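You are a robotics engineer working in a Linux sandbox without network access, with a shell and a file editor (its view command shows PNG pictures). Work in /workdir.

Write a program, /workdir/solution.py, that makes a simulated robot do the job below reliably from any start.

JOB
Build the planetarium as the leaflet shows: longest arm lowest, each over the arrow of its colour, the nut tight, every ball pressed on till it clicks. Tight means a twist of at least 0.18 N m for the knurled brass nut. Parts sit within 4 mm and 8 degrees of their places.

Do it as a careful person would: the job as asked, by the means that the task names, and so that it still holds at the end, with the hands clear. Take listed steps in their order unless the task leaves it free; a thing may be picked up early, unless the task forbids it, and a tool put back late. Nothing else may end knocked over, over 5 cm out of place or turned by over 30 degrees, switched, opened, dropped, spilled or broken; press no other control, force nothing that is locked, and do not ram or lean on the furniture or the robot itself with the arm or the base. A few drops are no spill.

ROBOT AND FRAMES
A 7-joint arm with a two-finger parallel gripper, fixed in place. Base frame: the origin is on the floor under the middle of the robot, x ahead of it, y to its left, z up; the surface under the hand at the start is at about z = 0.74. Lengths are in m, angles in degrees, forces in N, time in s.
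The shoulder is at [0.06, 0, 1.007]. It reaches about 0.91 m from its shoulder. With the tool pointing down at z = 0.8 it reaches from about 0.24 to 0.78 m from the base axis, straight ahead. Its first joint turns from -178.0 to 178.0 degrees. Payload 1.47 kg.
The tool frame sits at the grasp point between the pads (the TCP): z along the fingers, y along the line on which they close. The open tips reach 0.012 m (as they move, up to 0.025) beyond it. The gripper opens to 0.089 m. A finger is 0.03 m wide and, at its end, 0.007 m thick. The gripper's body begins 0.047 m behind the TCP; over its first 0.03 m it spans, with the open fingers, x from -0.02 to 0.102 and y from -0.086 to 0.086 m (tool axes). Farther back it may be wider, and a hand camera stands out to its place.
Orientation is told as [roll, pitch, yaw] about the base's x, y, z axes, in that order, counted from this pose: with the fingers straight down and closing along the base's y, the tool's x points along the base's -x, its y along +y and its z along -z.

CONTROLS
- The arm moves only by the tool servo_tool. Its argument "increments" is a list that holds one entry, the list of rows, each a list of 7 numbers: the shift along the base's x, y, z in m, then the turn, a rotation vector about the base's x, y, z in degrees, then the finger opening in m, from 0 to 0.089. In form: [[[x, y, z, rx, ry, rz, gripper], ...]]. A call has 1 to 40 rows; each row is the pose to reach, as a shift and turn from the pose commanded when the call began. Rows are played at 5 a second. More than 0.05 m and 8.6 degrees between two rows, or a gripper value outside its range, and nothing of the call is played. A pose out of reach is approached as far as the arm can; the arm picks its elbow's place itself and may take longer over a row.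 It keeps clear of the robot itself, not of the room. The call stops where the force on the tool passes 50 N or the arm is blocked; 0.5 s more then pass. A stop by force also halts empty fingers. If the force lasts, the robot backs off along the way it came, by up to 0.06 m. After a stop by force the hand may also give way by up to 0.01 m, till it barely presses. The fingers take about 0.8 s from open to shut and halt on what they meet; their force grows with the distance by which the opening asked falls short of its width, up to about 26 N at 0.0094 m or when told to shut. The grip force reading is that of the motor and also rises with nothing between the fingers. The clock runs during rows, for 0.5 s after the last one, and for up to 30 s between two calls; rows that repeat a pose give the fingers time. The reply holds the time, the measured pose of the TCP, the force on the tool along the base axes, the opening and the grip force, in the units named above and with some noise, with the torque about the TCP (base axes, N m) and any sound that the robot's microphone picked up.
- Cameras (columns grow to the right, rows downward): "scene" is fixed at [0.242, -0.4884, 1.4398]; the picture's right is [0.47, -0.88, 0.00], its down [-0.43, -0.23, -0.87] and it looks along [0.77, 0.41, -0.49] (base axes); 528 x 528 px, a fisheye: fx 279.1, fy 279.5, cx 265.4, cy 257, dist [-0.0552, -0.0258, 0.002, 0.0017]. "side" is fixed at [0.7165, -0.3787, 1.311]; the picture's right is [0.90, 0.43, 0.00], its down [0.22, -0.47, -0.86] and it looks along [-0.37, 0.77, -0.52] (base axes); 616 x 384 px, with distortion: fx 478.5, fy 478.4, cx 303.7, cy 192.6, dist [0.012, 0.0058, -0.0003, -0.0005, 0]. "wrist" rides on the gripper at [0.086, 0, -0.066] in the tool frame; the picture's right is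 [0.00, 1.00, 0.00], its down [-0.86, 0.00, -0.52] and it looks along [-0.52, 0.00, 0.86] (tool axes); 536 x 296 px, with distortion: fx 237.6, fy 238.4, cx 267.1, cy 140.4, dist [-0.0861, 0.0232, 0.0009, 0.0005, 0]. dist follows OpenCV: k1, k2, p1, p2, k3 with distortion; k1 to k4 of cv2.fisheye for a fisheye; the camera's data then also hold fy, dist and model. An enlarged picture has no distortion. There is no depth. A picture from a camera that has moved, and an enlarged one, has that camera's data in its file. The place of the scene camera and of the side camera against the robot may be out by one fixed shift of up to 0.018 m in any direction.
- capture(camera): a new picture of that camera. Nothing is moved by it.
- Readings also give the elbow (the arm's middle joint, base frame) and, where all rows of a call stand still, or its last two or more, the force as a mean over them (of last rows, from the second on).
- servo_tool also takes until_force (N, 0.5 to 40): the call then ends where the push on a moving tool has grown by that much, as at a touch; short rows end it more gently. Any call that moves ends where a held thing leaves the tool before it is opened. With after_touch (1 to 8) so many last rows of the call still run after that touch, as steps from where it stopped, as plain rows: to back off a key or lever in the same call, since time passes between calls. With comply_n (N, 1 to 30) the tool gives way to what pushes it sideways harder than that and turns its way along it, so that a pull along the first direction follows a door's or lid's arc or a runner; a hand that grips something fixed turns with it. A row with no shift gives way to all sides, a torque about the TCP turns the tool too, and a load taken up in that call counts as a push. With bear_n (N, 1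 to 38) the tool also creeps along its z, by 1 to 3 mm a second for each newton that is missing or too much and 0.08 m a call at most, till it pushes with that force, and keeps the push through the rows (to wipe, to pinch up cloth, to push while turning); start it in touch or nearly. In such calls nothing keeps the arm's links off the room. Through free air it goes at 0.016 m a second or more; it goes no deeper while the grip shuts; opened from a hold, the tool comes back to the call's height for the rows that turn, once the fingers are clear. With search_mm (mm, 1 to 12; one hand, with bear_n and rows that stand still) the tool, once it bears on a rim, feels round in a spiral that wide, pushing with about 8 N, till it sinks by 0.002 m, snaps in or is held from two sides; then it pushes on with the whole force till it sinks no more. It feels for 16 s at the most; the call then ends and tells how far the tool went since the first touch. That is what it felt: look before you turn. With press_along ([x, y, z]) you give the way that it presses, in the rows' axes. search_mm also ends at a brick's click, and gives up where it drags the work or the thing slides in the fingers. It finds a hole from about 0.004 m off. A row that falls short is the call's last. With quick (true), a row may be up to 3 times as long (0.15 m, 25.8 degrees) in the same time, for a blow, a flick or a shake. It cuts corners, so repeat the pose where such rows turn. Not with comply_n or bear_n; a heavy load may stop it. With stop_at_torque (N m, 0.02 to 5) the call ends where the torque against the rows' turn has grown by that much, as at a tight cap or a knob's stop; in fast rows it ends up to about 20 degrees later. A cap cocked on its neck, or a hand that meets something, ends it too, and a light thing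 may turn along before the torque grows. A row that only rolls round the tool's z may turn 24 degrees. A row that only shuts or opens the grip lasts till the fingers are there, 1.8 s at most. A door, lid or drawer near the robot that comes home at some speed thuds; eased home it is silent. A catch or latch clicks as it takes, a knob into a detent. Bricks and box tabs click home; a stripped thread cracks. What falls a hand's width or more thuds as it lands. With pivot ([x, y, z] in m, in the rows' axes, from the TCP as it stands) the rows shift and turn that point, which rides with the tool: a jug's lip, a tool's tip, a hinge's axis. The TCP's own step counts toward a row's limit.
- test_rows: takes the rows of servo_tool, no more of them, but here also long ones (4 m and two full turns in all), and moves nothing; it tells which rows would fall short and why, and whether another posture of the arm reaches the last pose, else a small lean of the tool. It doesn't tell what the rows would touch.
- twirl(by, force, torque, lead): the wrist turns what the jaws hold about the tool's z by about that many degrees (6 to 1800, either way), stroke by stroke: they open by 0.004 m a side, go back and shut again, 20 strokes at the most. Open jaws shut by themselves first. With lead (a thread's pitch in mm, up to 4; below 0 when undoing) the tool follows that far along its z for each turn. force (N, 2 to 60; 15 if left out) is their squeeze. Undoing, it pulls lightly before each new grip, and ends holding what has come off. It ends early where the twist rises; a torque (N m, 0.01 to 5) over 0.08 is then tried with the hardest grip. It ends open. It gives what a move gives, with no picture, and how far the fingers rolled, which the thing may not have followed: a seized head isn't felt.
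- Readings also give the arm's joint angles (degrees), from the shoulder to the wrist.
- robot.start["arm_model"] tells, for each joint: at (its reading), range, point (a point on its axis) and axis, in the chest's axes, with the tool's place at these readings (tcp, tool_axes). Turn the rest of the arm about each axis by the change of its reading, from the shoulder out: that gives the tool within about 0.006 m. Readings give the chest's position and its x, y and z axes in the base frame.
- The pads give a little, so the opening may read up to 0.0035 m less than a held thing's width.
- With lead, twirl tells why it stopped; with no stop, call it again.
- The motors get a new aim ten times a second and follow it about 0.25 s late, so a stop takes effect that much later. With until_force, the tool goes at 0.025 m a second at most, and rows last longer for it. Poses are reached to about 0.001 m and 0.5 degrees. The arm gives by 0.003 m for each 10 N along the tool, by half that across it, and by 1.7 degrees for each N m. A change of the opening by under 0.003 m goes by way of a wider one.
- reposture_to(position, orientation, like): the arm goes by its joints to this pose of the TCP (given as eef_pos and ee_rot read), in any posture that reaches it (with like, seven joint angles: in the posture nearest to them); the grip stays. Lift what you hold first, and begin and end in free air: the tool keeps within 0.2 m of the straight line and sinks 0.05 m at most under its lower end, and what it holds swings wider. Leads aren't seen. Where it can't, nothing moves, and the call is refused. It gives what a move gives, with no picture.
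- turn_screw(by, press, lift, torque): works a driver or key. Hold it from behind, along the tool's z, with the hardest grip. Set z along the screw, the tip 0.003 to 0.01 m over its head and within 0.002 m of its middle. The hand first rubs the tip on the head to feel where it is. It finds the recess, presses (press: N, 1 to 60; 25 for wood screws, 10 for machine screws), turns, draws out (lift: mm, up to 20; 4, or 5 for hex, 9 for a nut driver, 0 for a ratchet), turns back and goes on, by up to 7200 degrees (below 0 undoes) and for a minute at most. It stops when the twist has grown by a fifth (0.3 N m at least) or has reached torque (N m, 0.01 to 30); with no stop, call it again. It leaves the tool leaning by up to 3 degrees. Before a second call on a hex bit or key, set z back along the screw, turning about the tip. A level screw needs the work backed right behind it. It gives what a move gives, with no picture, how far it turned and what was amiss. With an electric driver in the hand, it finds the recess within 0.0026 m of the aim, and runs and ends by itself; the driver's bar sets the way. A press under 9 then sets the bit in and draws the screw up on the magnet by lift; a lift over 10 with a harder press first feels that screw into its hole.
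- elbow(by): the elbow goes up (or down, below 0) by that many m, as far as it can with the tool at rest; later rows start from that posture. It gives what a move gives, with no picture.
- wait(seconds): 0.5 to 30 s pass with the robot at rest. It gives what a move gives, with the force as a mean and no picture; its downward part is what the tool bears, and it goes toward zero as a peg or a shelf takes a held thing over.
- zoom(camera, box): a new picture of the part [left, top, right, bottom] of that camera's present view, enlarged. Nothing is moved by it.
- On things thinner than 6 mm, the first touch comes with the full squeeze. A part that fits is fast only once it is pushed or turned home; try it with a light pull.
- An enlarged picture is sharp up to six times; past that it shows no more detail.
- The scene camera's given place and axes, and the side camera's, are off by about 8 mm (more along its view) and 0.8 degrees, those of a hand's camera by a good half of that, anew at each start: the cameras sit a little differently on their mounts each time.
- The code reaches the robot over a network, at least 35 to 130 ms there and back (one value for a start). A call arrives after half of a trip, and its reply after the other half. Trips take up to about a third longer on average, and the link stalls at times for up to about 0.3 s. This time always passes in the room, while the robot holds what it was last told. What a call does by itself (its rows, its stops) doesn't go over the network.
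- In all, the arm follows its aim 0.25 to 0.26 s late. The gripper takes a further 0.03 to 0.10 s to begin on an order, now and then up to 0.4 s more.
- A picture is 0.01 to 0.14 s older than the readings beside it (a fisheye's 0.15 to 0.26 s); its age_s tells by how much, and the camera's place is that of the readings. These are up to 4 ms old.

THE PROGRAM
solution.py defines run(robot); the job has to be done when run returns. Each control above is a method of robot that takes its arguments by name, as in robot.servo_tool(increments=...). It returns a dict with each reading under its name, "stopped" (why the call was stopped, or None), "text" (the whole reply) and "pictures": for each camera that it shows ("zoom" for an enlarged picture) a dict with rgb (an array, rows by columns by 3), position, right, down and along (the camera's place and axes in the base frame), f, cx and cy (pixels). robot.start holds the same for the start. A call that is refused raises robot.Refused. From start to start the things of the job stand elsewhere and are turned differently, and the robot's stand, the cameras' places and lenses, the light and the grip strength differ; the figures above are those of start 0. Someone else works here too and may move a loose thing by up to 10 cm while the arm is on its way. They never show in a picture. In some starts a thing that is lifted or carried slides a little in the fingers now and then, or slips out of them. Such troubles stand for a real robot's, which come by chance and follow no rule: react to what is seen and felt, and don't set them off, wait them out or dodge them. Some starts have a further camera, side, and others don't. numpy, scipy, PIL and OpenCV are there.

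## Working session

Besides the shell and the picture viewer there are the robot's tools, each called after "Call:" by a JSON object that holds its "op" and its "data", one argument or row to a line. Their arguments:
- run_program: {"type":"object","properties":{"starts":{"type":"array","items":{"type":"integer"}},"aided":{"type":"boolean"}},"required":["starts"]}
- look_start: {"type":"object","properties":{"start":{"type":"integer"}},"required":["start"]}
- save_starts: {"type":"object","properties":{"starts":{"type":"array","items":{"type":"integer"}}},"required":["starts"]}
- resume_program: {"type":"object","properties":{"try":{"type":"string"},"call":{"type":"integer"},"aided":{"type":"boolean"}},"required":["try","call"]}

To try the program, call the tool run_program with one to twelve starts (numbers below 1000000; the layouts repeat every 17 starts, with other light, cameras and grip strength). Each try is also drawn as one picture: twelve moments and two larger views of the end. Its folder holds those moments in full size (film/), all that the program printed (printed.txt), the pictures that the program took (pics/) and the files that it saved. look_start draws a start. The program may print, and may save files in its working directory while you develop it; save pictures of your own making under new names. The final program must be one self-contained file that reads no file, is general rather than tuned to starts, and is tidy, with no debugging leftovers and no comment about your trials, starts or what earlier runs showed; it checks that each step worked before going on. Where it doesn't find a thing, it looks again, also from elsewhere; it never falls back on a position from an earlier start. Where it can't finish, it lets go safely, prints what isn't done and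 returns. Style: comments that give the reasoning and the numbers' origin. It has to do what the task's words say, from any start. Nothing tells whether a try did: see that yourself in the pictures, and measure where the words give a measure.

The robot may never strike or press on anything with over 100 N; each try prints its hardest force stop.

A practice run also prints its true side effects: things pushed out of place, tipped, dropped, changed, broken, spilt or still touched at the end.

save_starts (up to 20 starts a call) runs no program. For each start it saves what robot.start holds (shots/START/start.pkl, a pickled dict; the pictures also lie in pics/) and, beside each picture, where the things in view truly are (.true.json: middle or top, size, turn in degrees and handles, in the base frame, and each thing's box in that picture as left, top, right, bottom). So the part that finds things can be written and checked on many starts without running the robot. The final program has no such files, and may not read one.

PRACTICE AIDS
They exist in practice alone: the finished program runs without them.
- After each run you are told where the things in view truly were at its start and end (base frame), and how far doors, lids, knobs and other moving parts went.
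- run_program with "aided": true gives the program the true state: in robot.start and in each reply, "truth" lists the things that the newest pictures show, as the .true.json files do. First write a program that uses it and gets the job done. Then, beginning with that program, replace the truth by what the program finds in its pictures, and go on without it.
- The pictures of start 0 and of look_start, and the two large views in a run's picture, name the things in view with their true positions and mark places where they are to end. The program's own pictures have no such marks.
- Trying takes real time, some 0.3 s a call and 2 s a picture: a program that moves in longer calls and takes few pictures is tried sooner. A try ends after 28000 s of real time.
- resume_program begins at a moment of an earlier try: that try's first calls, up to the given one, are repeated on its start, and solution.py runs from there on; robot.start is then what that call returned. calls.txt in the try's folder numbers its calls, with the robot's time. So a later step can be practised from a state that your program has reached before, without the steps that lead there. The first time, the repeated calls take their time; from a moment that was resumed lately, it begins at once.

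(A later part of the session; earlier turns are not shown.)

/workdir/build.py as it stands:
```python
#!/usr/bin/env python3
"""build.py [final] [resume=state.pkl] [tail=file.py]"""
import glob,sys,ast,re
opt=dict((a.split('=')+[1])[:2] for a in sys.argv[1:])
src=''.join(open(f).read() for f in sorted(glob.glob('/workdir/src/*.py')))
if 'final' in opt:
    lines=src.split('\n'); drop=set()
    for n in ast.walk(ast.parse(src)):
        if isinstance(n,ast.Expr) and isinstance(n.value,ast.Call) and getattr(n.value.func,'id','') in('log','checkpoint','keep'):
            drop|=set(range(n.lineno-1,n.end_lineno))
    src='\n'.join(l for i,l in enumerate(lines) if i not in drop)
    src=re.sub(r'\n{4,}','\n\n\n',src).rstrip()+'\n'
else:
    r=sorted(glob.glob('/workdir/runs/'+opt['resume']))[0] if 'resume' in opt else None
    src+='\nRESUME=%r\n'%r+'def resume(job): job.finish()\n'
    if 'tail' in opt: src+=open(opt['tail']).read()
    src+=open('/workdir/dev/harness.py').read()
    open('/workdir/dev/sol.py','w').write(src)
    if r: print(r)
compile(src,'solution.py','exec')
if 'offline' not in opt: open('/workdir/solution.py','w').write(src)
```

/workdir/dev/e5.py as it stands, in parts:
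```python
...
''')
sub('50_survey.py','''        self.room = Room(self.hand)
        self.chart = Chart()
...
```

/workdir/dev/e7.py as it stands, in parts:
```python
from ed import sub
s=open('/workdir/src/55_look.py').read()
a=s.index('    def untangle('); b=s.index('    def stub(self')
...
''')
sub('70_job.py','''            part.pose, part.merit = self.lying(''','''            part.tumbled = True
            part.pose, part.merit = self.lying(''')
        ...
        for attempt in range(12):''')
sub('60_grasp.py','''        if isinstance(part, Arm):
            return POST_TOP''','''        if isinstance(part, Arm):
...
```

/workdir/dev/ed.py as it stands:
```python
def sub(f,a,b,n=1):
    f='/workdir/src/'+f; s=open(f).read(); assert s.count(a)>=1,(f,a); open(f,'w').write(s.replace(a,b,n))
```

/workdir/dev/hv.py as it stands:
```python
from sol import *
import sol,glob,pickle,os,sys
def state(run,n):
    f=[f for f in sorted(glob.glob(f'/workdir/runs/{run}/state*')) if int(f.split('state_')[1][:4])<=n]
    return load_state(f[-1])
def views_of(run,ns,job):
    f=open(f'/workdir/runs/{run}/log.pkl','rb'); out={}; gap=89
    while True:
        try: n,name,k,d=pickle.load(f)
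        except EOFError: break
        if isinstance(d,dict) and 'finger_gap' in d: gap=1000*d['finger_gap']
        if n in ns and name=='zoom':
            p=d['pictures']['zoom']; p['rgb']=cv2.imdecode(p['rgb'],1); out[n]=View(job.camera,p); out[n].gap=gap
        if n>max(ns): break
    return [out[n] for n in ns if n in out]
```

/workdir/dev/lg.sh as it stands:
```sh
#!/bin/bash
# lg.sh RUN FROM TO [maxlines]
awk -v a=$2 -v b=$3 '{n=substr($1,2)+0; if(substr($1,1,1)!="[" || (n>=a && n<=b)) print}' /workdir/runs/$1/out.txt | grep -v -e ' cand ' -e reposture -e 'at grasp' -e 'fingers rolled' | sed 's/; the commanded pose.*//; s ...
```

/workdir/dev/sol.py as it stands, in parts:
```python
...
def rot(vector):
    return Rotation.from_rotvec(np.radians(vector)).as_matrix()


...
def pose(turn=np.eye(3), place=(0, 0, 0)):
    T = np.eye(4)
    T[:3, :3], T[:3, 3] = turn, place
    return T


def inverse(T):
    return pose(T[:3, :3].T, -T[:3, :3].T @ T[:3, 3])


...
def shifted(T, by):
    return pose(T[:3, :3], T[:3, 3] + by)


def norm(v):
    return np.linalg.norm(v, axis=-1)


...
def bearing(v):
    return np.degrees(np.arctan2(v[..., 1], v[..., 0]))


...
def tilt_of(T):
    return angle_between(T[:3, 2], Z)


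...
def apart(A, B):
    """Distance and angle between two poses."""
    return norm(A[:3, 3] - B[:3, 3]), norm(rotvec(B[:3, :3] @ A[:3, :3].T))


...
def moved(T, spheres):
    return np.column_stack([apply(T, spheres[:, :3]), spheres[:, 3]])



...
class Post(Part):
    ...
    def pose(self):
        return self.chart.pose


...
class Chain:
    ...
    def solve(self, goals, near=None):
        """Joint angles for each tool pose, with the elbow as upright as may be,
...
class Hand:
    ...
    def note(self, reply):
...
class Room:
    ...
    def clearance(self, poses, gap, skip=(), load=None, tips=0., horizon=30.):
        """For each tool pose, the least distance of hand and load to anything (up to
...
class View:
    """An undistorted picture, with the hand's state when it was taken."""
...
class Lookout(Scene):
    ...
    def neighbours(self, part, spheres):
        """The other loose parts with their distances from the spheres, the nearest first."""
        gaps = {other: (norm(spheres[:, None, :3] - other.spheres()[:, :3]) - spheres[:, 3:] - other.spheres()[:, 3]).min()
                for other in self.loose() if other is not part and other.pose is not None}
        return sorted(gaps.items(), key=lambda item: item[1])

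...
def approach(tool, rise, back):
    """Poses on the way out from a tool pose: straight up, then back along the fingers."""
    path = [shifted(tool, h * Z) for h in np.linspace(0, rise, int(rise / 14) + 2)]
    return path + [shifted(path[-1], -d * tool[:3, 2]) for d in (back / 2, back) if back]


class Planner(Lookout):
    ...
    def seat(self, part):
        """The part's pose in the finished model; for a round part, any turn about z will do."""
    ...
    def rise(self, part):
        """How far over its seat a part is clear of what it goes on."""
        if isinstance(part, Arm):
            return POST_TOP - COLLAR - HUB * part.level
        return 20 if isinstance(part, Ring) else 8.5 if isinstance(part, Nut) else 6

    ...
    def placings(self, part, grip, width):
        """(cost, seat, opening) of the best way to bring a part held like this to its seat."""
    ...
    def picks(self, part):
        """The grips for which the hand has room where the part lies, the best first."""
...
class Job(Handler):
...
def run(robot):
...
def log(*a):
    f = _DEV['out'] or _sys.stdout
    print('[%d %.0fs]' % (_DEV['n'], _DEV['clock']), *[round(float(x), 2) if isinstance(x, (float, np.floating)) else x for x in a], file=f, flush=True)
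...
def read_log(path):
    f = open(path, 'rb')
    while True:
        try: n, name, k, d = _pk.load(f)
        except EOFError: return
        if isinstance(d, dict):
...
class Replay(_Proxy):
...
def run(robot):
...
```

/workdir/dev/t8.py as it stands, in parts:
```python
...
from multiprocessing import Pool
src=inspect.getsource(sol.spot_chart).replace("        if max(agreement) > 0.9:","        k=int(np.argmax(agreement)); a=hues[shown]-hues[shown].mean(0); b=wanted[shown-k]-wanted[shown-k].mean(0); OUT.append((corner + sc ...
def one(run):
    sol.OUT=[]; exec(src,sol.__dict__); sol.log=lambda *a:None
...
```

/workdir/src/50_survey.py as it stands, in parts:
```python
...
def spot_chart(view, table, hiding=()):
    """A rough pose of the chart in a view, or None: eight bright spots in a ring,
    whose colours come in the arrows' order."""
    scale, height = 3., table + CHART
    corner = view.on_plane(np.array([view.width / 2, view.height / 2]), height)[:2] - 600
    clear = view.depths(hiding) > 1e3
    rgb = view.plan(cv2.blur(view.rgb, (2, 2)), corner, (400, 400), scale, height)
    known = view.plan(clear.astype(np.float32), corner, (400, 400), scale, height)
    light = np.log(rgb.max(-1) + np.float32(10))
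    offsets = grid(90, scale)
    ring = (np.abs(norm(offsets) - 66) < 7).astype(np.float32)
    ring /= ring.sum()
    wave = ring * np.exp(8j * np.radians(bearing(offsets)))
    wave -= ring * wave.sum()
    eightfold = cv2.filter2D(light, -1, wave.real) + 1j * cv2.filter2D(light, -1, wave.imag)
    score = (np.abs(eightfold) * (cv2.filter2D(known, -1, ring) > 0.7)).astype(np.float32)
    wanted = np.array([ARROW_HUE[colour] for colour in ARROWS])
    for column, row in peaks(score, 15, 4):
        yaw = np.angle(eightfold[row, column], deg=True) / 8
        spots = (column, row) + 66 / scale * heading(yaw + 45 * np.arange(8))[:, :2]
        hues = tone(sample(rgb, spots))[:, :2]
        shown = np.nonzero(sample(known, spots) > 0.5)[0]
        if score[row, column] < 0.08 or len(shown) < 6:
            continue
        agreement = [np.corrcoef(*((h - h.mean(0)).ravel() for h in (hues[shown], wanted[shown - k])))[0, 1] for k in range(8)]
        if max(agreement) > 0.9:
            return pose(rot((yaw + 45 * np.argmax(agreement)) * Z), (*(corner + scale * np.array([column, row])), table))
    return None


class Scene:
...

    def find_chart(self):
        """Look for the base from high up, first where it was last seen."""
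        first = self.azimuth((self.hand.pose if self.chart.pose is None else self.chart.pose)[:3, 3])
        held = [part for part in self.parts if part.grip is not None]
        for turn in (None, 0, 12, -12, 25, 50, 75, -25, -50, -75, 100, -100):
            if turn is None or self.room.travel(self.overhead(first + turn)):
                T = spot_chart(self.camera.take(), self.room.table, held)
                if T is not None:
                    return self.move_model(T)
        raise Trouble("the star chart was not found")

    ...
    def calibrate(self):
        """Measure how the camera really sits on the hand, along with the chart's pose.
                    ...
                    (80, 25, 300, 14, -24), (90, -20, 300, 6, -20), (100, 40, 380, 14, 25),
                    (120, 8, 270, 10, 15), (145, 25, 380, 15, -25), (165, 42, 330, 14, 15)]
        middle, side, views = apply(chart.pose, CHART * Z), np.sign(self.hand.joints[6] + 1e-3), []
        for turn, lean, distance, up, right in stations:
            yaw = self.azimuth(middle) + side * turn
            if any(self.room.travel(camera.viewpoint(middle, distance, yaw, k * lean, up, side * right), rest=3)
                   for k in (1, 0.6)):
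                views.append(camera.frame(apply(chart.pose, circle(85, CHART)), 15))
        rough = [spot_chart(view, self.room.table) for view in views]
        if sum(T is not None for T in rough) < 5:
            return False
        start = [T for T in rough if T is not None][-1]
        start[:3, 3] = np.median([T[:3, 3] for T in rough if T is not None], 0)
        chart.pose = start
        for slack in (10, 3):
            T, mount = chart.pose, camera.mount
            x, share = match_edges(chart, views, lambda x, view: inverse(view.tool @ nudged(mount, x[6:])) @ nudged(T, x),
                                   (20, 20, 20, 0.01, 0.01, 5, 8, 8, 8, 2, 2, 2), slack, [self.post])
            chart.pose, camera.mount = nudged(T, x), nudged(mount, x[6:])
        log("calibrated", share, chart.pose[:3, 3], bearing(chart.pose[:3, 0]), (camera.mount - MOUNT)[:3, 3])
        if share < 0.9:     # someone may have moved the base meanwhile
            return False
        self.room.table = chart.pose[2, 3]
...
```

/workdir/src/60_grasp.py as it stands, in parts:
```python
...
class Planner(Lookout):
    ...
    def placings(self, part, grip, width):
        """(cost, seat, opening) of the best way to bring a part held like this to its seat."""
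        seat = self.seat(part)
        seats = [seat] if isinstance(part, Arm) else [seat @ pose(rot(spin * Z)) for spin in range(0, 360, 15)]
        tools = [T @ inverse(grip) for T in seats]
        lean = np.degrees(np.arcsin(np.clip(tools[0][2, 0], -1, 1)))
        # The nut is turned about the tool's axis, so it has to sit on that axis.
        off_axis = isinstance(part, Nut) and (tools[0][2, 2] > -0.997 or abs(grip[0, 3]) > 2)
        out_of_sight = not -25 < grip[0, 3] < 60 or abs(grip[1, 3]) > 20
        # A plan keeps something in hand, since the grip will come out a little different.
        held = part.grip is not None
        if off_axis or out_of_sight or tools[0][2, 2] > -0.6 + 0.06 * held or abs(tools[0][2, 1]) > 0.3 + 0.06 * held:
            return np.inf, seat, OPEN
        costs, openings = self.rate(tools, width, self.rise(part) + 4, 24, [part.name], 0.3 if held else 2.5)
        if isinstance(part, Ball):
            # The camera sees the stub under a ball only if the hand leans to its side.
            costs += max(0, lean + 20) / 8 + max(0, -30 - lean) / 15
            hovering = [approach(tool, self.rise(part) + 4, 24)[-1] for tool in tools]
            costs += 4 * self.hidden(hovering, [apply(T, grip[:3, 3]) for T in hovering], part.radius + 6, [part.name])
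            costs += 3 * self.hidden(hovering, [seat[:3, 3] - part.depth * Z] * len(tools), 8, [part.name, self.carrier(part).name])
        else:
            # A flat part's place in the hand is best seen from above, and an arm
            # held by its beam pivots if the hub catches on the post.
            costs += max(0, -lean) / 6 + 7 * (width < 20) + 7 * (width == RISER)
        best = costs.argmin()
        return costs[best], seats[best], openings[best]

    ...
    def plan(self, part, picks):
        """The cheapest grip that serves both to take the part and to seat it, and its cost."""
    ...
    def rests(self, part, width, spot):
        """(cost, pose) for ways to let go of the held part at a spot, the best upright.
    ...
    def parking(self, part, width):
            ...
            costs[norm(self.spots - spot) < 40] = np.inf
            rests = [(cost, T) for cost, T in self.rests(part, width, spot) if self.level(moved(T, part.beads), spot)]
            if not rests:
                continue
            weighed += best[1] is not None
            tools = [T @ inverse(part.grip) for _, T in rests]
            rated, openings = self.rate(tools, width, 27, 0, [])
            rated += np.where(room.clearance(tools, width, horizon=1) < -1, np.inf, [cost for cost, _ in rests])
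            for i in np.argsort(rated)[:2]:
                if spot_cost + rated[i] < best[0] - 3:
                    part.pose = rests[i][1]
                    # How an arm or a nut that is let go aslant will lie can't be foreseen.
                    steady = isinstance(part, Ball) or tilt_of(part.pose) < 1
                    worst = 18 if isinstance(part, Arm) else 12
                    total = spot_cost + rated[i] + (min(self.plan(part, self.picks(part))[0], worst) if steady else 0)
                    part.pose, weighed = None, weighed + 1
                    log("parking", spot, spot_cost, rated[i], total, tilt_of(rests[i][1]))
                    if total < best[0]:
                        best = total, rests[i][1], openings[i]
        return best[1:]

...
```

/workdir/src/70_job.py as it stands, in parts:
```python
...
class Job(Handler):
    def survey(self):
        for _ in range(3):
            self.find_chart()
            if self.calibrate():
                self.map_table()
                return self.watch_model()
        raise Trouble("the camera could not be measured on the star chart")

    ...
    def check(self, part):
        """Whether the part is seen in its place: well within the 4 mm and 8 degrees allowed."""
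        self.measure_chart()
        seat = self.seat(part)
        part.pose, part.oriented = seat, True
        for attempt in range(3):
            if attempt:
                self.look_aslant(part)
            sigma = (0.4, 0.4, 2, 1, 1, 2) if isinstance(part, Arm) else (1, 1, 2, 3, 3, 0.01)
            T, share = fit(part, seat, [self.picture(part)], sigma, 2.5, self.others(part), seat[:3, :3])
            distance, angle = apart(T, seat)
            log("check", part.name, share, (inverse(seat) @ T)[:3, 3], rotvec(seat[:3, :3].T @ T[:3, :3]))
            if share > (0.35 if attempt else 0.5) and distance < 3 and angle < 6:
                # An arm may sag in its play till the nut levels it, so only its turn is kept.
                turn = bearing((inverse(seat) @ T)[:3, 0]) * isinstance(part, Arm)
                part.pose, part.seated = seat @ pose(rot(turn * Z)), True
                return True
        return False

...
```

```bash
cd /workdir; for r in runs/025_start1*; do grep -H TROUBLE $r/out.txt | cut -c6-; done; echo; grep -c "\] parking" runs/025_start1*/out.txt | tr '\n' ' '; echo; grep -h "plan .* False" runs/025*/out.txt | cut -c1-100; grep -h "end; real" runs/025*/out.txt
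```

```text
025_start113/out.txt:[423 831s] TROUBLE red planet it is no longer there
025_start121/out.txt:[209 337s] TROUBLE green arm it is no longer there
025_start122/out.txt:[642 1216s] TROUBLE yellow planet it did not click
025_start124/out.txt:[254 424s] TROUBLE white arm it is no longer there
025_start125/out.txt:[223 350s] TROUBLE green arm it is no longer there
025_start127/out.txt:[339 692s] TROUBLE sun it is no longer there
025_start129/out.txt:[446 807s] TROUBLE nut it did not come up

runs/025_start113/out.txt:17 runs/025_start115/out.txt:17 runs/025_start121/out.txt:2 runs/025_start122/out.txt:6 runs/025_start123/out.txt:1 runs/025_start124/out.txt:9 runs/025_start125/out.txt:0 runs/025_start126/out.txt:0 runs/025_start127/out.txt:9 runs/025_start128/out.txt:9 runs/025_start129/out.txt:21 runs/025_start130/out.txt:0 
[357 702s] plan sun False inf 6.33 48 62.0 42 [ 0.    0.   12.92] lean 48.0
[437 850s] plan red planet False inf 3.36 18 26.0 42 [10.   -0.   18.66] lean -10.0
[463 922s] plan red planet False inf 2.58 18 32.0 42 [-12.5    0.    18.66] lean 48.0
[80 106s] plan blue arm False inf 0.89 28 42.0 42 [ 0.01 -0.   27.99] lean 0.0
[243 439s] plan green arm False 16.91 2.56 7 21.0 42 [-37.95 -46.99  71.74] lean -33.0
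[324 598s] plan brown arm False inf 5.92 7 21.0 42 [-34.86 -35.51  16.76] lean 48.0
[297 497s] plan nut False inf 2.45 30 44.0 42 [-13.92   0.    27.18] lean 33.0
[648 1232s] plan orange planet False inf 1.42 38 52.0 42 [-5.    0.   14.08] lean 40.0
[126 160s] plan teal arm False 14.84 3.7 10 24.0 42 [-104.25    0.      2.48] lean 15.0
[350 686s] plan sun False inf 3.66 48 62.0 42 [ 0.    0.   12.92] lean 48.0
[649 1245s] plan yellow planet False inf 1.45 37.0 51.0 42 [ 7.69 -0.   15.72] lean -30.0
[675 1334s] plan yellow planet False inf 1.13 37.0 51.0 42 [-7.95 -0.   13.22] lean 48.0
[393 780s] plan red planet False inf 3.46 18 32.0 42 [-12.5    0.    18.75] lean 48.0
[609 1193s] plan teal planet False inf 3.41 26 40.0 42 [-12.5   -0.    17.36] lean 30.0
[446 853s] plan white planet False inf 4.96 21.0 35.0 42 [ 5.    0.   21.91] lean -30.0
[543 1034s] plan moon False inf 3.69 13.0 21.0 42 [-12.5    0.    21.45] lean 48.0
[106 161s] plan blue arm False inf 3.55 10 24.0 42 [-96.    -0.    25.88] lean 0.0
[159 280s] plan blue arm False inf 0.46 28 42.0 42 [ 0.04  0.   27.  ] lean 0.0
[181 344s] plan blue arm False inf 0.29 28 42.0 42 [ 0.03  0.   26.6 ] lean 0.0
[790 1500s] end; real 2807.34
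[747 1491s] end; real 2460.38
[725 1376s] end; real 2343.64
[723 1336s] end; real 2315.82
[716 1294s] end; real 2220.78
[803 1551s] end; real 2585.26
[713 1313s] end; real 2271.03
[652 1246s] end; real 2219.88
[751 1438s] end; real 2541.49
[763 1435s] end; real 2430.6
[916 1688s] end; real 2757.05
[5 5s] end; real 11.93
```

```bash
cd /workdir; dev/lg.sh 025_start129 85 225 90 170 | grep -v -e guess -e "found" -e lead -e "] slate" -e " tray"; echo ....;  dev/lg.sh 025_start129 425 480 50 170| grep -v -e guess
```

```text
[86 106s] confirm orange arm 0.83 [251.82 455.18 740.01] [-0.2 -0.11 -0.95] [0.1 0.07 -0.18]
[86 106s] confirm orange arm 0.89 [252.02 455.19 739.84] [0.2 0.01 -0.17] [-0.01 0.05 0.15]
[89 111s] lower [-0.61 0.5 -0.55] [0.11 0.3 0.92]
[93 115s] shut 10.1 [0.13 -0.04 0.18]
[95 118s] grip orange arm 0.53 [-70.17 -0.06 25.36] [-0.02 0. -0.22] [0.11 0.36 -0.12] 10.1
[95 118s] parking [265.76 450.65 740.44] 2.55 3.57 9.07 0.0
[95 118s] parking [139.76 471.65 746.44] 2.94 1.32 7.18 0.0
[95 118s] parking [265.76 576.65 746.44] 3.22 0.04 5.93 0.0
[99 138s] stopped in row 6: force
[99 138s] lower [-0.99 0.32 3.26] [0.9 0.2 -0.2]
[101 141s] fenced red arm 226.79 False
[101 141s] fenced green arm 254.38 False
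[101 141s] fenced white arm 111.43 False
[101 141s] fenced brown arm 214.43 False
[101 141s] fenced nut 359.6 False
[101 141s] fenced sun 102.49 False
[101 141s] fenced red planet 41.99 False
[101 141s] fenced green planet 327.01 False
[101 141s] fenced white planet 308.37 False
[101 141s] fenced brown planet 36.03 False
[101 141s] fenced moon 176.52 False
[101 141s] fenced blue planet 351.11 False
[101 141s] fenced teal planet 71.04 False
[101 141s] fenced yellow planet 132.93 False
[101 141s] fenced orange planet 104.22 False
[101 141s] fenced ring 241.15 False
[105 161s] review ['white planet']
[106 161s] confirm blue arm 0.94 [-20.4 532.49 740.85] [-0.08 -0.17 0.06] [-0.02 0.02 0.48]
[106 161s] plan blue arm False inf 3.55 10 24.0 42 [-96. -0. 25.88] lean 0.0
[109 171s] confirm blue arm 0.77 [-19.76 532.76 740.31] [0.64 0.27 -0.54] [0.01 -0.03 -0.31]
[109 171s] confirm blue arm 0.87 [-20.4 532.76 739.84] [-0.64 -0.01 -0.47] [-0.01 -0.05 0.23]
[113 177s] lower [-0.32 -1.63 -0.5] [-0.09 0.14 0.26]
[117 181s] shut 9.8 [-0.13 -0.22 0.]
[119 184s] grip blue arm 0.8 [-96.41 -0.12 26.02] [0.05 -0.09 0.56] [0.04 -0.91 0.01] 9.8
[119 184s] parking [76.76 597.65 746.44] 3.88 0.37 11.51 0.0
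[119 184s] parking [118.76 576.65 746.44] 4.11 2.78 14.47 0.0
[119 184s] parking [160.76 597.65 746.44] 4.77 0.0 12.65 0.0
[119 184s] parking [160.76 597.65 746.44] 4.77 2.14 15.23 0.0
[119 184s] parking [496.76 324.65 740.44] 5.32 1.34 14.98 0.0
[123 210s] stopped in row 9: force
[123 210s] lower [0.72 0.78 1.92] [0.1 -0.1 -0.5]
[128 217s] review ['white planet']
[129 217s] confirm blue arm 0.94 [77.12 598.35 745.66] [-0.29 -0.29 0.05] [-0.03 0.03 -0.1]
[132 227s] chart 0.99 [407.2 406.69 740.45] [0.63 0.2 0.] [-0. 0. -0.24]
[132 227s] review ['white planet']
[133 227s] confirm brown planet 0.93 [536.73 368.33 748.89] [0.64 -0.05 -0.94] [0. -0. 0.]
[136 231s] orient brown planet 0.9 spare 0.09 tilt 1.34 -16.95 evidence 4.5
[140 244s] confirm brown planet 0.99 [537.66 367.74 749.14] [0.77 -0.21 -1.64] [-0.02 -0. -0.]
[140 244s] confirm brown planet 0.82 [536.84 368.31 750.58] [-0.82 0.58 1.43] [-0.02 -0.01 -0.]
[143 248s] lower [-0.94 0.09 -0.17] [0.07 -0.39 -0.14]
[147 253s] shut 14.9 [0.19 0.15 0.13]
[149 256s] stub in hand 0.56 5.89
[149 256s] grip brown planet 1.0 [-0.08 0.04 18.2] [-0.08 0.04 -0.03] [-0. -0.33 -0.] 14.9
[149 256s] parking [265.76 450.65 740.44] 3.33 0.0 4.33 0.0
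[153 273s] stopped in row 8: force
[153 273s] lower [0.7 0.1 3.11] [0.2 1.1 0.9]
[158 280s] review ['white planet']
[159 280s] confirm blue arm 0.89 [77.08 598.29 745.45] [-0.04 -0.06 -0.22] [-0.12 0.09 0.01]
[159 280s] plan blue arm False inf 0.46 28 42.0 42 [0.04 0. 27.] lean 0.0
[162 291s] confirm blue arm 0.95 [78.04 598.31 745.33] [0.96 0.02 -0.12] [-0. -0.01 0.12]
[162 291s] confirm blue arm 0.91 [77.32 598.38 746.08] [-0.72 0.07 0.75] [-0.02 -0.02 -0.1]
[166 296s] lower [-1.24 -0.43 -0.68] [-0.4 0.11 -0.04]
[169 300s] shut 27.8 [-0.06 0.08 0.19]
[171 303s] grip blue arm 0.91 [0.35 0.15 26.93] [-0.13 0.16 0.01] [0.04 0.67 -0.28] 27.8
[171 303s] parking [55.76 597.65 746.44] 3.25 0.0 10.5 0.0
[171 303s] parking [139.76 513.65 746.44] 3.4 0.32 11.59 0.0
[171 303s] parking [118.76 576.65 746.44] 3.82 0.38 11.78 0.0
[171 303s] parking [160.76 597.65 746.44] 4.42 0.92 13.63 0.0
[171 303s] parking [160.76 597.65 746.44] 4.42 1.13 13.43 0.0
[171 303s] parking [454.76 282.65 740.44] 4.76 0.58 13.23 0.0
[175 336s] stopped in row 8: force
[175 336s] lower [-0.09 -0.38 2.83] [-0.1 -0.1 0.8]
[180 344s] review ['white planet']
[181 344s] confirm blue arm 0.98 [55.23 597.21 745.94] [-0.35 0.05 -0.33] [-0.02 0.02 -0.25]
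[181 344s] plan blue arm False inf 0.29 28 42.0 42 [0.03 0. 26.6] lean 0.0
[184 355s] confirm blue arm 0.95 [56.23 597.17 745.68] [0.99 -0.04 -0.26] [-0. 0. 0.15]
[184 355s] confirm blue arm 0.96 [55.41 597.26 746.42] [-0.82 0.08 0.74] [-0.04 0.01 -0.12]
[191 363s] lower [-0.14 0.91 -1.42] [-0.22 0.03 -0.08]
[193 366s] shut 28.3 [-0.17 -0.23 -0.22]
[195 369s] grip blue arm 0.87 [0.16 0.13 27.38] [-0.13 0.15 -0.1] [0.02 0.59 -0.44] 28.3
[195 369s] parking [34.76 597.65 746.44] 3.21 0.0 10.46 0.0
[195 369s] parking [139.76 513.65 746.44] 3.45 0.29 11.57 0.0
[195 369s] parking [76.76 597.65 746.44] 3.54 0.0 10.79 0.0
[195 369s] parking [118.76 576.65 746.44] 3.87 0.39 11.84 0.0
[195 369s] parking [160.76 597.65 746.44] 4.49 0.91 13.68 0.0
[195 369s] parking [160.76 597.65 746.44] 4.49 1.05 13.42 0.0
[199 404s] stopped in row 8: force
[199 404s] lower [-0.33 -0.82 2.98] [-0.3 -1. 0.6]
[204 411s] review ['white planet']
[205 411s] confirm blue arm 0.98 [34.27 596.54 746.] [-0.11 -0.24 -0.42] [-0.03 0.03 -0.24]
....
[426 776s] over seat [0.14 -0.2 24.44] 0.13
[427 778s] stopped in row 8: force
[427 778s] lower [0.24 -0.2 3.74] [-1.94 -2.66 6.36]
[430 782s] chart 0.99 [406.54 406.73 740.43] [-0.05 -0.24 0.] [-0. 0. 0.01]
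[431 782s] check brown arm 0.94 [0.01 0.3 -1.19] [-0.37 -0.35 0.]
[435 787s] review ['white planet']
[436 787s] confirm nut 0.96 [591.18 -31.82 740.79] [-0.11 0. 0.08] [0. 0. 0.]
[436 787s] plan nut True 2.69 0.0 30 44.0 42 [0. 0. 25.87] lean 0.0
[439 796s] confirm nut 0.98 [591.74 -31.98 741.57] [0.56 -0.16 0.78] [-0.01 0. 0.]
[439 796s] confirm nut 0.94 [591.63 -31.85 741.84] [-0.11 0.13 0.27] [-0. -0. 0.]
[441 799s] lower [-0.13 0.55 0.28] [-0.24 0.08 -0.26]
[445 804s] shut 29.8 [0.06 -0.14 0.04]
[446 807s] stopped in row 12: the held thing left the tool
[446 807s] TROUBLE nut it did not come up
[450 813s] review ['nut', 'white planet']
[450 813s] found nut [592.33 -30.01 740.43] -0.0 0.93
[450 813s] untangle nut 1 1.37
```

```bash
cd /workdir; dev/lg.sh 025_start122 605 690 70 170 | grep -v -e guess -e "found" -e lead -e "] slate" -e " tray"
```

```text
[605 1150s] over seat [0.04 -0.26 9.9] 0.34
[606 1154s] heard: snap stopped in row 15: force
[606 1154s] lower [0.04 -0.06 7.] [-0.5 -0.2 1.1]
[609 1157s] chart 1.0 [511.06 -19.36 740.63] [-0.15 -0.44 0.] [0. 0. 0.02]
[610 1157s] check teal planet 0.99 [0.31 0.08 0.4] [-0.38 0.11 0.]
[614 1163s] review ['orange planet']
[615 1163s] confirm yellow planet 0.51 [514.27 -488.88 756.65] [0.67 0.62 -1.55] [-0. -0. 0.]
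[618 1169s] orient yellow planet 0.87 spare -0.26 tilt 2.37 101.63 evidence 84.56
[618 1169s] plan yellow planet True 0.41 0.41 37.0 51.0 42 [-1.06 0. 11.51] lean -20.0
[621 1181s] confirm yellow planet 0.84 [513.07 -488.32 759.05] [0.39 0.8 -0.63] [0.01 -0.03 0.]
[621 1181s] confirm yellow planet 0.66 [514.18 -487.3 758.22] [1.11 1.02 -0.83] [0.03 -0.05 0.]
[624 1186s] lower [-0.29 -0.11 -0.08] [-0.04 0.36 -0.3]
[625 1188s] shut 37.1 [-0.14 0.06 0.07]
[629 1197s] stub in hand 2.17 21.94
[629 1197s] grip yellow planet 0.53 [-1.61 0.09 10.62] [0.07 0.09 -0.95] [-2.08 -0.26 0.75] 37.1
[630 1197s] chart 0.99 [511.36 -19.1 740.63] [0.3 0.26 0.01] [0. 0. 0.03]
[631 1197s] arm yellow arm 0.98 [-0.08 -0. -0.05] [-0.19 -0.03 0.59] pin [-1.37 -0.46 0.01]
[638 1206s] over seat [0.35 0.62 9.7] 0.05
[639 1209s] stopped in row 12: force
[639 1209s] lower [1.15 1.12 10.6] [-0.4 0. 0.]
[640 1212s] rubbed [-1.21 -0.43 -4.29] [-0.3 -2. 2.6]
[641 1214s] lower [-0.4 0.7 7.7] [1.06 -1.57 7.7]
[642 1216s] TROUBLE yellow planet it did not click
[646 1220s] stub in hand 3.51 23.3
[646 1220s] grip yellow planet 0.65 [-2. -0.02 9.44] [0.04 -0.11 -1.24] [-3.15 1.11 1.08] 37.1
[647 1220s] chart 0.99 [511.39 -19.08 740.64] [0.02 0.02 0.] [0. -0. -0.02]
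[648 1220s] arm yellow arm 0.98 [-0.11 -0. -0.14] [-0.12 0.03 0.08] pin [-0.29 -0.15 -0.2]
[655 1230s] over seat [-0.48 0.12 10.08] 0.29
[656 1234s] stopped in row 15: force
[656 1234s] lower [0.12 0.42 6.58] [-0.5 0. 0.9]
[657 1236s] heard: snap
[657 1236s] lower [-0.8 -0.1 8.6] [0.96 1.05 5.89]
[660 1240s] chart 0.99 [511.63 -18.97 740.64] [0.24 0.11 0.01] [0. -0. -0.01]
[661 1240s] check yellow planet 0.94 [0.06 0.12 0.56] [0.22 -0.42 0.]
[665 1247s] review ['orange planet']
[666 1247s] confirm orange planet 0.98 [608.71 -292.38 762.7] [-1.1 10.2 1.37] [-0. -0. 0.]
[669 1252s] orient orange planet 0.93 spare -0.39 tilt 0.61 -22.01 evidence 2.91
[669 1252s] plan orange planet True 0.33 0.33 38 52.0 42 [0. 0. 14.08] lean -20.0
[672 1264s] confirm orange planet 0.95 [609.17 -292.41 762.78] [0.45 -0.06 0.1] [-0. -0.01 0.]
[672 1264s] confirm orange planet 0.89 [608.73 -292.36 762.64] [-0.43 0.05 -0.14] [0.02 -0.01 0.]
[674 1268s] lower [-0.95 -0.14 0.02] [0.16 0.01 -0.16]
[678 1273s] shut 35.1 [0.1 -0.16 0.18]
[682 1280s] stub in hand 0.26 4.6
[682 1280s] grip orange planet 0.97 [0.26 0.2 13.67] [0.09 0.2 -0.14] [-0.09 0.06 0.04] 35.1
[683 1280s] chart 0.99 [511.24 -19.12 740.64] [-0.39 -0.15 -0.01] [-0. 0. 0.01]
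[684 1280s] arm orange arm 0.98 [0.08 0.05 -0.15] [0.19 0.07 0.13] pin [-0.02 -0.17 -0.27]
```

```bash
cd /workdir; dev/lg.sh 025_start129 204 300 70 170 | grep -v -e guess -e "found" -e lead -e confirm; ls runs/025_start129 | grep state | head -5; cd dev; cat > t9.py <<'EOF'
from hv import *
j=state('025_start129',101); sol.log=lambda *a:None
a=j.arms['blue']; print(a.pose[:3,3], j.chart.pose[:3,3], bearing(j.seat(a)[:3,0]))
j2=state('025_start129',260)
print([ (p.name,p.pose[:3,3].round(), round(g)) for p,g in j.neighbours(a,moved(j.seat(a),a.beads))[:5]])
for yaw in (0,90,180,270):
  a.pose=pose(rot(yaw*Z),(77,598,746.4))
  for g in j.picks(a)[:60]:
    grip=inverse(g.tool)@a.pose
    if g.width==10 and abs(abs(grip[0,3])-47)<1 and abs(g.tool[2,0])<.01:
        tool=j.seat(a)@inverse(grip); path=approach(tool,j.rise(a)+4,24)
        q,ok=j.hand.chain.solve(tool); q2,ok2=j.hand.chain.solve(shifted(path[-1],15*Z),q)
        print(yaw,grip[:3,3],j.placings(a,grip,10)[0],ok,ok2,q,[(n,round(j.room.clearance(path,10,[m for m in j.room.things if m!=n],tips=12,horizon=12).min(),1)) for n in j.room.things if n!=a.name and j.room.clearance(path,18,[m for m in j.room.things if m!=n],tips=12,horizon=12).min()<11])
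EOF
python3 t9.py
```

```text
[204 411s] review ['white planet']
[205 411s] plan blue arm True 10.59 1.5 10 24.0 42 [47.02 -0. 26.54] lean 0.0
[210 427s] lower [-0.62 -0.85 -0.58] [-0.35 -0.14 -0.09]
[213 430s] shut 10.0 [-0.34 -0.06 -0.03]
[218 440s] grip blue arm 0.92 [47.15 0.01 27.37] [-0.06 0.02 0.55] [-0.03 0.3 -0.04] 10.0
[219 440s] chart 1.0 [406.73 406.71 740.45] [-0.47 0.02 0.] [-0. -0. 0.23]
[220 442s] over seat [0.16 -0.29 108.27] 0.25
[221 448s] stopped in row 25: force
[221 448s] lower [0.56 0.01 2.77] [-1.37 -2. 5.04]
[224 452s] chart 1.0 [406.76 406.43 740.45] [0.04 -0.29 0.] [-0. -0. 0.]
[225 452s] check blue arm 0.8 [-0.03 -0. -0.2] [-0.01 0.14 0.26]
[228 457s] chart 0.92 [406.25 406.15 740.45] [-0.52 -0.27 0.] [0. 0. -0.02]
[228 457s] review ['white planet']
[229 457s] plan teal arm True 5.98 2.9 28 42.0 42 [-15.14 0. 27.44] lean 40.0
[235 473s] lower [-0.97 1.19 -0.19] [-0.16 0.01 -0.07]
[239 477s] shut 28.2 [-0.23 0.09 0.25]
[240 480s] own swing 36 30.0
[245 492s] grip teal arm 0.93 [-14.91 0.14 27.72] [-0.22 0.14 0.56] [0.06 0.44 0.01] 28.2
[246 492s] chart 1.0 [406.64 406.7 740.45] [0.39 0.55 -0.] [0. -0. -0.01]
[249 496s] over seat [-0.23 -0.19 96.17] 0.31
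[250 501s] stopped in row 23: force
[250 501s] lower [-0.03 -0.09 3.37] [-2.34 -2.6 7.27]
[253 505s] chart 1.0 [406.68 406.55 740.45] [0.04 -0.15 -0.] [-0. -0. 0.03]
[254 505s] check teal arm 0.94 [0. -0.05 0.66] [0.04 0.05 0.01]
[257 510s] chart 0.99 [406.59 406.85 740.45] [-0.09 0.3 -0.] [0. 0. 0.02]
[257 510s] review ['white planet']
[258 510s] plan yellow arm True 5.57 2.45 28 42.0 42 [-14.35 0. 27.48] lean 33.0
[263 525s] lower [1.76 0.58 -0.61] [0.01 -0.1 0.18]
[265 527s] shut 27.9 [0.07 -0.05 0.07]
[269 536s] grip yellow arm 0.82 [-15.62 0.09 28.82] [-0.05 0.09 1.43] [0.1 0.34 -0.07] 27.9
[270 536s] chart 0.99 [406.8 406.7 740.45] [0.22 -0.15 0.] [0. 0. -0.04]
[275 541s] over seat [-0.14 0.05 84.65] 0.1
[276 546s] lower [0.06 -0.15 2.45] [-0.64 -0.42 2.98]
[279 550s] chart 1.0 [406.68 406.72 740.45] [-0.12 0.01 -0.] [0. -0. 0.01]
[280 550s] check yellow arm 0.84 [0.04 0.03 0.47] [-0.13 0.19 0.]
[283 555s] review ['white planet']
[284 555s] plan orange arm True 3.29 0.0 28 42.0 42 [-0.01 0. 25.97] lean 0.0
[290 568s] lower [-0.55 0.26 1.37] [0.14 0.11 0.21]
[292 570s] shut 27.9 [0.04 0. 0.11]
[296 579s] grip orange arm 0.79 [-0.36 0.06 27.03] [-0.05 0.06 0.89] [0.01 0.25 0.46] 27.9
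[297 579s] chart 1.0 [406.68 406.62 740.45] [-0. -0.1 -0.] [-0. -0. 0.04]
[299 582s] over seat [0.28 -0.12 72.62] 0.28
[300 586s] stopped in row 18: force
[300 586s] lower [0.38 0.08 3.92] [-1.28 -1.75 6.55]
state_0075_views.pkl
state_0079_survey.pkl
state_0101_cleared.pkl
state_0214_held_blue_arm.pkl
state_0225_blue_arm.pkl
[-20.32 532.66 740.79] [406.57 406.49 740.45] -0.030066915270719266
[('brown planet', array([536., 368., 750.]), 35), ('sun', array([654., 377., 765.]), 76), ('red planet', array([363., 284., 751.]), 110), ('yellow planet', array([599., 263., 764.]), 128), ('teal arm', array([212., 371., 740.]), 139)]
180 [47.   0.  26.1] 9.304124253375168 [ True] [ True] [[  45.94   30.08    0.    104.77    0.01   45.15 -134.04]] [('post', np.float64(4.4))]
```

```bash
cd /workdir/dev; cat > e1.py <<'EOF'
from ed import sub
sub('60_grasp.py','''        held = part.grip is not None
''','''        held = grip is part.grip
''')
sub('60_grasp.py','''            for i in np.argsort(rated)[:2]:
                if spot_cost + rated[i] < best[0] - 3:
                    part.pose = rests[i][1]
                    # How an arm or a nut that is let go aslant will lie can't be foreseen.
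                    steady = isinstance(part, Ball) or tilt_of(part.pose) < 1
                    worst = 18 if isinstance(part, Arm) else 12
                    total = spot_cost + rated[i] + (min(self.plan(part, self.picks(part))[0], worst) if steady else 0)
                    part.pose, weighed = None, weighed + 1
                    log("parking", spot, spot_cost, rated[i], total, tilt_of(rests[i][1]))
                    if total < best[0]:
                        best = total, rests[i][1], openings[i]
''','''            # Which grips the wrist can then reach depends on an arm's turn, so turns well apart are weighed.
            turns, worst = (4, 18) if isinstance(part, Arm) else (2, 12)
            for _ in range(turns):
                i = rated.argmin()
                if spot_cost + rated[i] >= best[0] - 3:
                    break
                part.pose = rest = rests[i][1]
                # How an arm or a nut that is let go aslant will lie can't be foreseen.
                steady = isinstance(part, Ball) or tilt_of(rest) < 1
                total = spot_cost + rated[i] + (min(self.plan(part, self.picks(part))[0], worst) if steady else 0)
                part.pose, weighed = None, weighed + 1
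                log("parking", spot, spot_cost, rated[i], total, tilt_of(rest), bearing(rest[:3, 0]))
                if total < best[0]:
                    best = total, rest, openings[i]
                rated[[apart(T, rest)[1] < 70 for _, T in rests]] = np.inf
''')
sub('50_survey.py','''        if max(agreement) > 0.9:
''','''        if max(agreement) > (0.9 if len(shown) > 6 else 0.97):     # few spots agree by chance
''')
sub('50_survey.py','''    def find_chart(self):
        """Look for the base from high up, first where it was last seen."""''','''    def find_chart(self, skip=0):
        """Look for the base from where the hand is, then from high up, first where it was last seen.
        So many of these looks are skipped."""''')
sub('50_survey.py','''        for turn in (None, 0, 12, -12, 25, 50, 75, -25, -50, -75, 100, -100):''','''        for turn in (None, 0, 12, -12, 25, 50, 75, -25, -50, -75, 100, -100)[skip:]:''')
sub('70_job.py','''        for _ in range(3):
            self.find_chart()
            if self.calibrate():''','''        for attempt in range(4):
            self.find_chart(attempt)
            if self.calibrate():''')
sub('55_look.py','''            if attempt:
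                self.find_chart()
''','''            if attempt:
                self.find_chart(attempt - 1)
''')
EOF
python3 e1.py; cd ..; python3 build.py offline; cd dev; sed -i 's/^print(f\[np.argsort.*/print(f[f[:,3]>6][np.argsort(-f[f[:,3]>6][:,1])][:5]); print((t[:,3]==6).sum(), ((t[:,3]==6)\&(t[:,1]>.97)).sum(), ((t[:,3]==6)\&(t[:,1]>.9)).sum())/; s/"        if max(agreement) > 0.9:"/"        if max(agreement) > (0.9"/; s/        if 0:")/        if 0 and (0.9")/' t8.py; python3 t8.py
```

```text
242 415
true corr [0.77 0.83 0.9  1.  ] rms [3.06 6.91 8.55 9.31]
[[ 0.    0.89 15.05  7.    0.12]
 [ 0.    0.88 14.94  7.    0.13]
 [ 0.    0.87 12.51  7.    0.17]
 [ 0.    0.87 16.59  7.    0.12]
 [ 0.    0.87 14.82  7.    0.13]]
8 5 6
```

```bash
cd /workdir/dev; cat > e1.py <<'EOF'
from ed import sub
sub('50_survey.py','''        agreement = [np.corrcoef(*((h - h.mean(0)).ravel() for h in (hues[shown], wanted[shown - k])))[0, 1] for k in range(8)]
        if max(agreement) > (0.9 if len(shown) > 6 else 0.97):     # few spots agree by chance
            return pose(rot((yaw + 45 * np.argmax(agreement)) * Z), (*(corner + scale * np.array([column, row])), table))
''','''        # Less their mean, the hues are free of the camera's colour cast. Six may agree by chance, so they must agree closely.
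        seen, *listed = (h - h.mean(0) for h in [hues[shown]] + [wanted[shown - k] for k in range(8)])
        agreement = [np.corrcoef(seen.ravel(), h.ravel())[0, 1] for h in listed]
        k = np.argmax(agreement)
        if agreement[k] > (0.9 if len(shown) > 6 else 0.97) and norm(seen - listed[k]).mean() < 9:
            return pose(rot((yaw + 45 * k) * Z), (*(corner + scale * np.array([column, row])), table))
''')
EOF
python3 e1.py; cd ..; python3 build.py offline; cd dev; cat > t8.py <<'EOF'
from hv import *
import re
from multiprocessing import Pool
def one(run):
    sol.log=lambda *a:None
    m=re.search(r'calibrated \S+ \[(.*?)\]',open(run+'/out.txt').read())
    c=np.array(m.group(1).split(),float)[:2] if m else np.array([534,-95.])
    j=Job(Replay(run)); s=''
    for n,name,k,d in read_log(run+'/log.pkl'):
        if n>75: break
        if isinstance(d,dict) and 'eef_pos' in d: j.hand.note(d)
        if name=='zoom':
            T=spot_chart(View(j.camera,d['pictures']['zoom']),740.); s+='.' if T is None else '+' if norm(T[:2,3]-c)<25 else 'X'
    return run[-12:]+' '+s
print('\n'.join(Pool(2).map(one,sorted(glob.glob('/workdir/runs/02[45]_*')))))
EOF
python3 t8.py; (python3 fake.py 44 > /tmp/f44.txt 2>&1 &); python3 fake.py 60 2>&1 | tail -8; for i in $(seq 30); do pgrep -f fake.py >/dev/null || break; sleep 5; done; cat /tmp/f44.txt; cd ..; python3 build.py
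```

```text
024_start103 ....++++++++++.........+..
024_start108 +++++++.+...........+..........
024_start112 +++++++++...........+..........+
024_start113 ......++++++++++...........+
024_start114 +.++++++++...........+.........
024_start115 +++++++++...........+..........+
024_start116 ++++++++++..........+.+........
024_start117 ++++++++++..........+..........
024_start118 +++++++.++..........+.........
024_start119 +++++++++...........+..........+
024_start120 ....++++++++++.........+..
024_start121 ++..+++.+...........+..........+
025_start113 ......++++++++++...........+
025_start115 +++++++++...........+..........+
025_start121 ++..+++.+...........+..........+
025_start122 .....++++.+++++...........+.
025_start123 ++++++..+...........+..........+
025_start124 ++..++++.+..........+..........
025_start125 +++++++.+...........+..........
025_start126 ++..+++.+...........+..........+
025_start127 .....+++++.+++...........+..
025_start128 ++++++++.+.....................
025_start129 ++++++++++...........+..........
025_start130 ...
== 60
  regrasps [] sim 582 real 182 carry 229s, height pct [107.2  172.19 240.   280.  ]
== 44
  regrasps ['brown planet'] sim 635 real 271 carry 249s, height pct [ 77.17 168.57 202.32 280.  ]
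```

```bash
cd /workdir/dev; cat > e1.py <<'EOF'
from ed import sub
sub('50_survey.py','''        rough = [spot_chart(view, self.room.table) for view in views]
        if sum(T is not None for T in rough) < 5:
            return False
        start = [T for T in rough if T is not None][-1]
        start[:3, 3] = np.median([T[:3, 3] for T in rough if T is not None], 0)
        chart.pose = start
''','''        rough = [T for T in (spot_chart(view, self.room.table) for view in views) if T is not None]
        if len(views) < 5 or len(rough) < 3:
            return False
        chart.pose = pose(rough[-1][:3, :3], np.median([T[:3, 3] for T in rough], 0))
''')
EOF
python3 e1.py; cd ..; python3 build.py; grep -h calibrated runs/02[45]*/out.txt | cut -c1-120
```

```text
[46 63s] calibrated 0.99 [407.79 288.37 740.29] 149.61 [-0.93  3.97 -4.81]
[31 39s] calibrated 1.0 [420.66 301.84 740.4 ] 45.96 [-1.55  3.07  3.11]
[27 32s] calibrated 1.0 [406.66 406.73 740.25] -45.0 [-0.03  1.36  0.42]
[48 57s] calibrated 1.0 [533.55 -95.09 740.28] -119.76 [-3.93  3.26 -1.11]
[31 37s] calibrated 1.0 [580.34  65.06 740.28] -2.91 [-1.06 -1.72 -3.56]
[27 34s] calibrated 0.98 [643.3  135.2  740.89] 88.29 [-6.57 -2.7  -2.13]
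[31 38s] calibrated 0.99 [332.87 328.78 740.5 ] 122.45 [-1.3  -5.23 -1.27]
[31 41s] calibrated 0.99 [525.96  37.99 740.44] -89.35 [ 1.8   0.94 -5.11]
[32 41s] calibrated 1.0 [549.04  18.06 740.04] 148.8 [2.02 0.17 0.86]
[27 34s] calibrated 0.98 [371.18 441.88 740.2 ] -45.03 [-0.26 -0.4   4.15]
[46 61s] calibrated 0.99 [407.75 288.55 740.39] 149.59 [-1.43  2.39  1.01]
[27 36s] calibrated 0.98 [631.98 -10.51 740.15] -89.69 [ 2.63  3.27 -2.16]
[48 57s] calibrated 1.0 [533.65 -95.07 740.34] -119.75 [-4.37  2.98 -1.24]
[27 34s] calibrated 0.98 [643.26 135.16 740.96] 88.3 [-6.44 -2.91 -2.26]
[27 34s] calibrated 0.98 [631.76 -10.39 740.06] -89.69 [ 2.97  3.06 -2.2 ]
[46 52s] calibrated 0.99 [510.84 -19.18 740.74] 148.89 [ 4.11 -2.15 -5.89]
[27 32s] calibrated 0.99 [351.43 454.45 740.43] -157.71 [ 5.44 -3.14 -2.99]
[31 38s] calibrated 0.99 [437.59 305.75 740.18] -46.92 [  2.95   1.21 -10.1 ]
[31 39s] calibrated 0.99 [420.66 301.82 740.19] 45.96 [ 1.75  0.21 -0.44]
[27 34s] calibrated 0.99 [480.47 333.69 740.32] -44.28 [-1.09 -0.65 -3.77]
[44 54s] calibrated 0.99 [363.53 474.9  740.15] -47.95 [-4.21  0.67  3.9 ]
[31 38s] calibrated 1.0 [580.03  56.85 740.13] 2.0 [ 1.65 -1.58 -4.57]
[30 36s] calibrated 0.98 [406.57 406.55 740.44] -45.04 [ 2.94  1.11 -2.15]
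```

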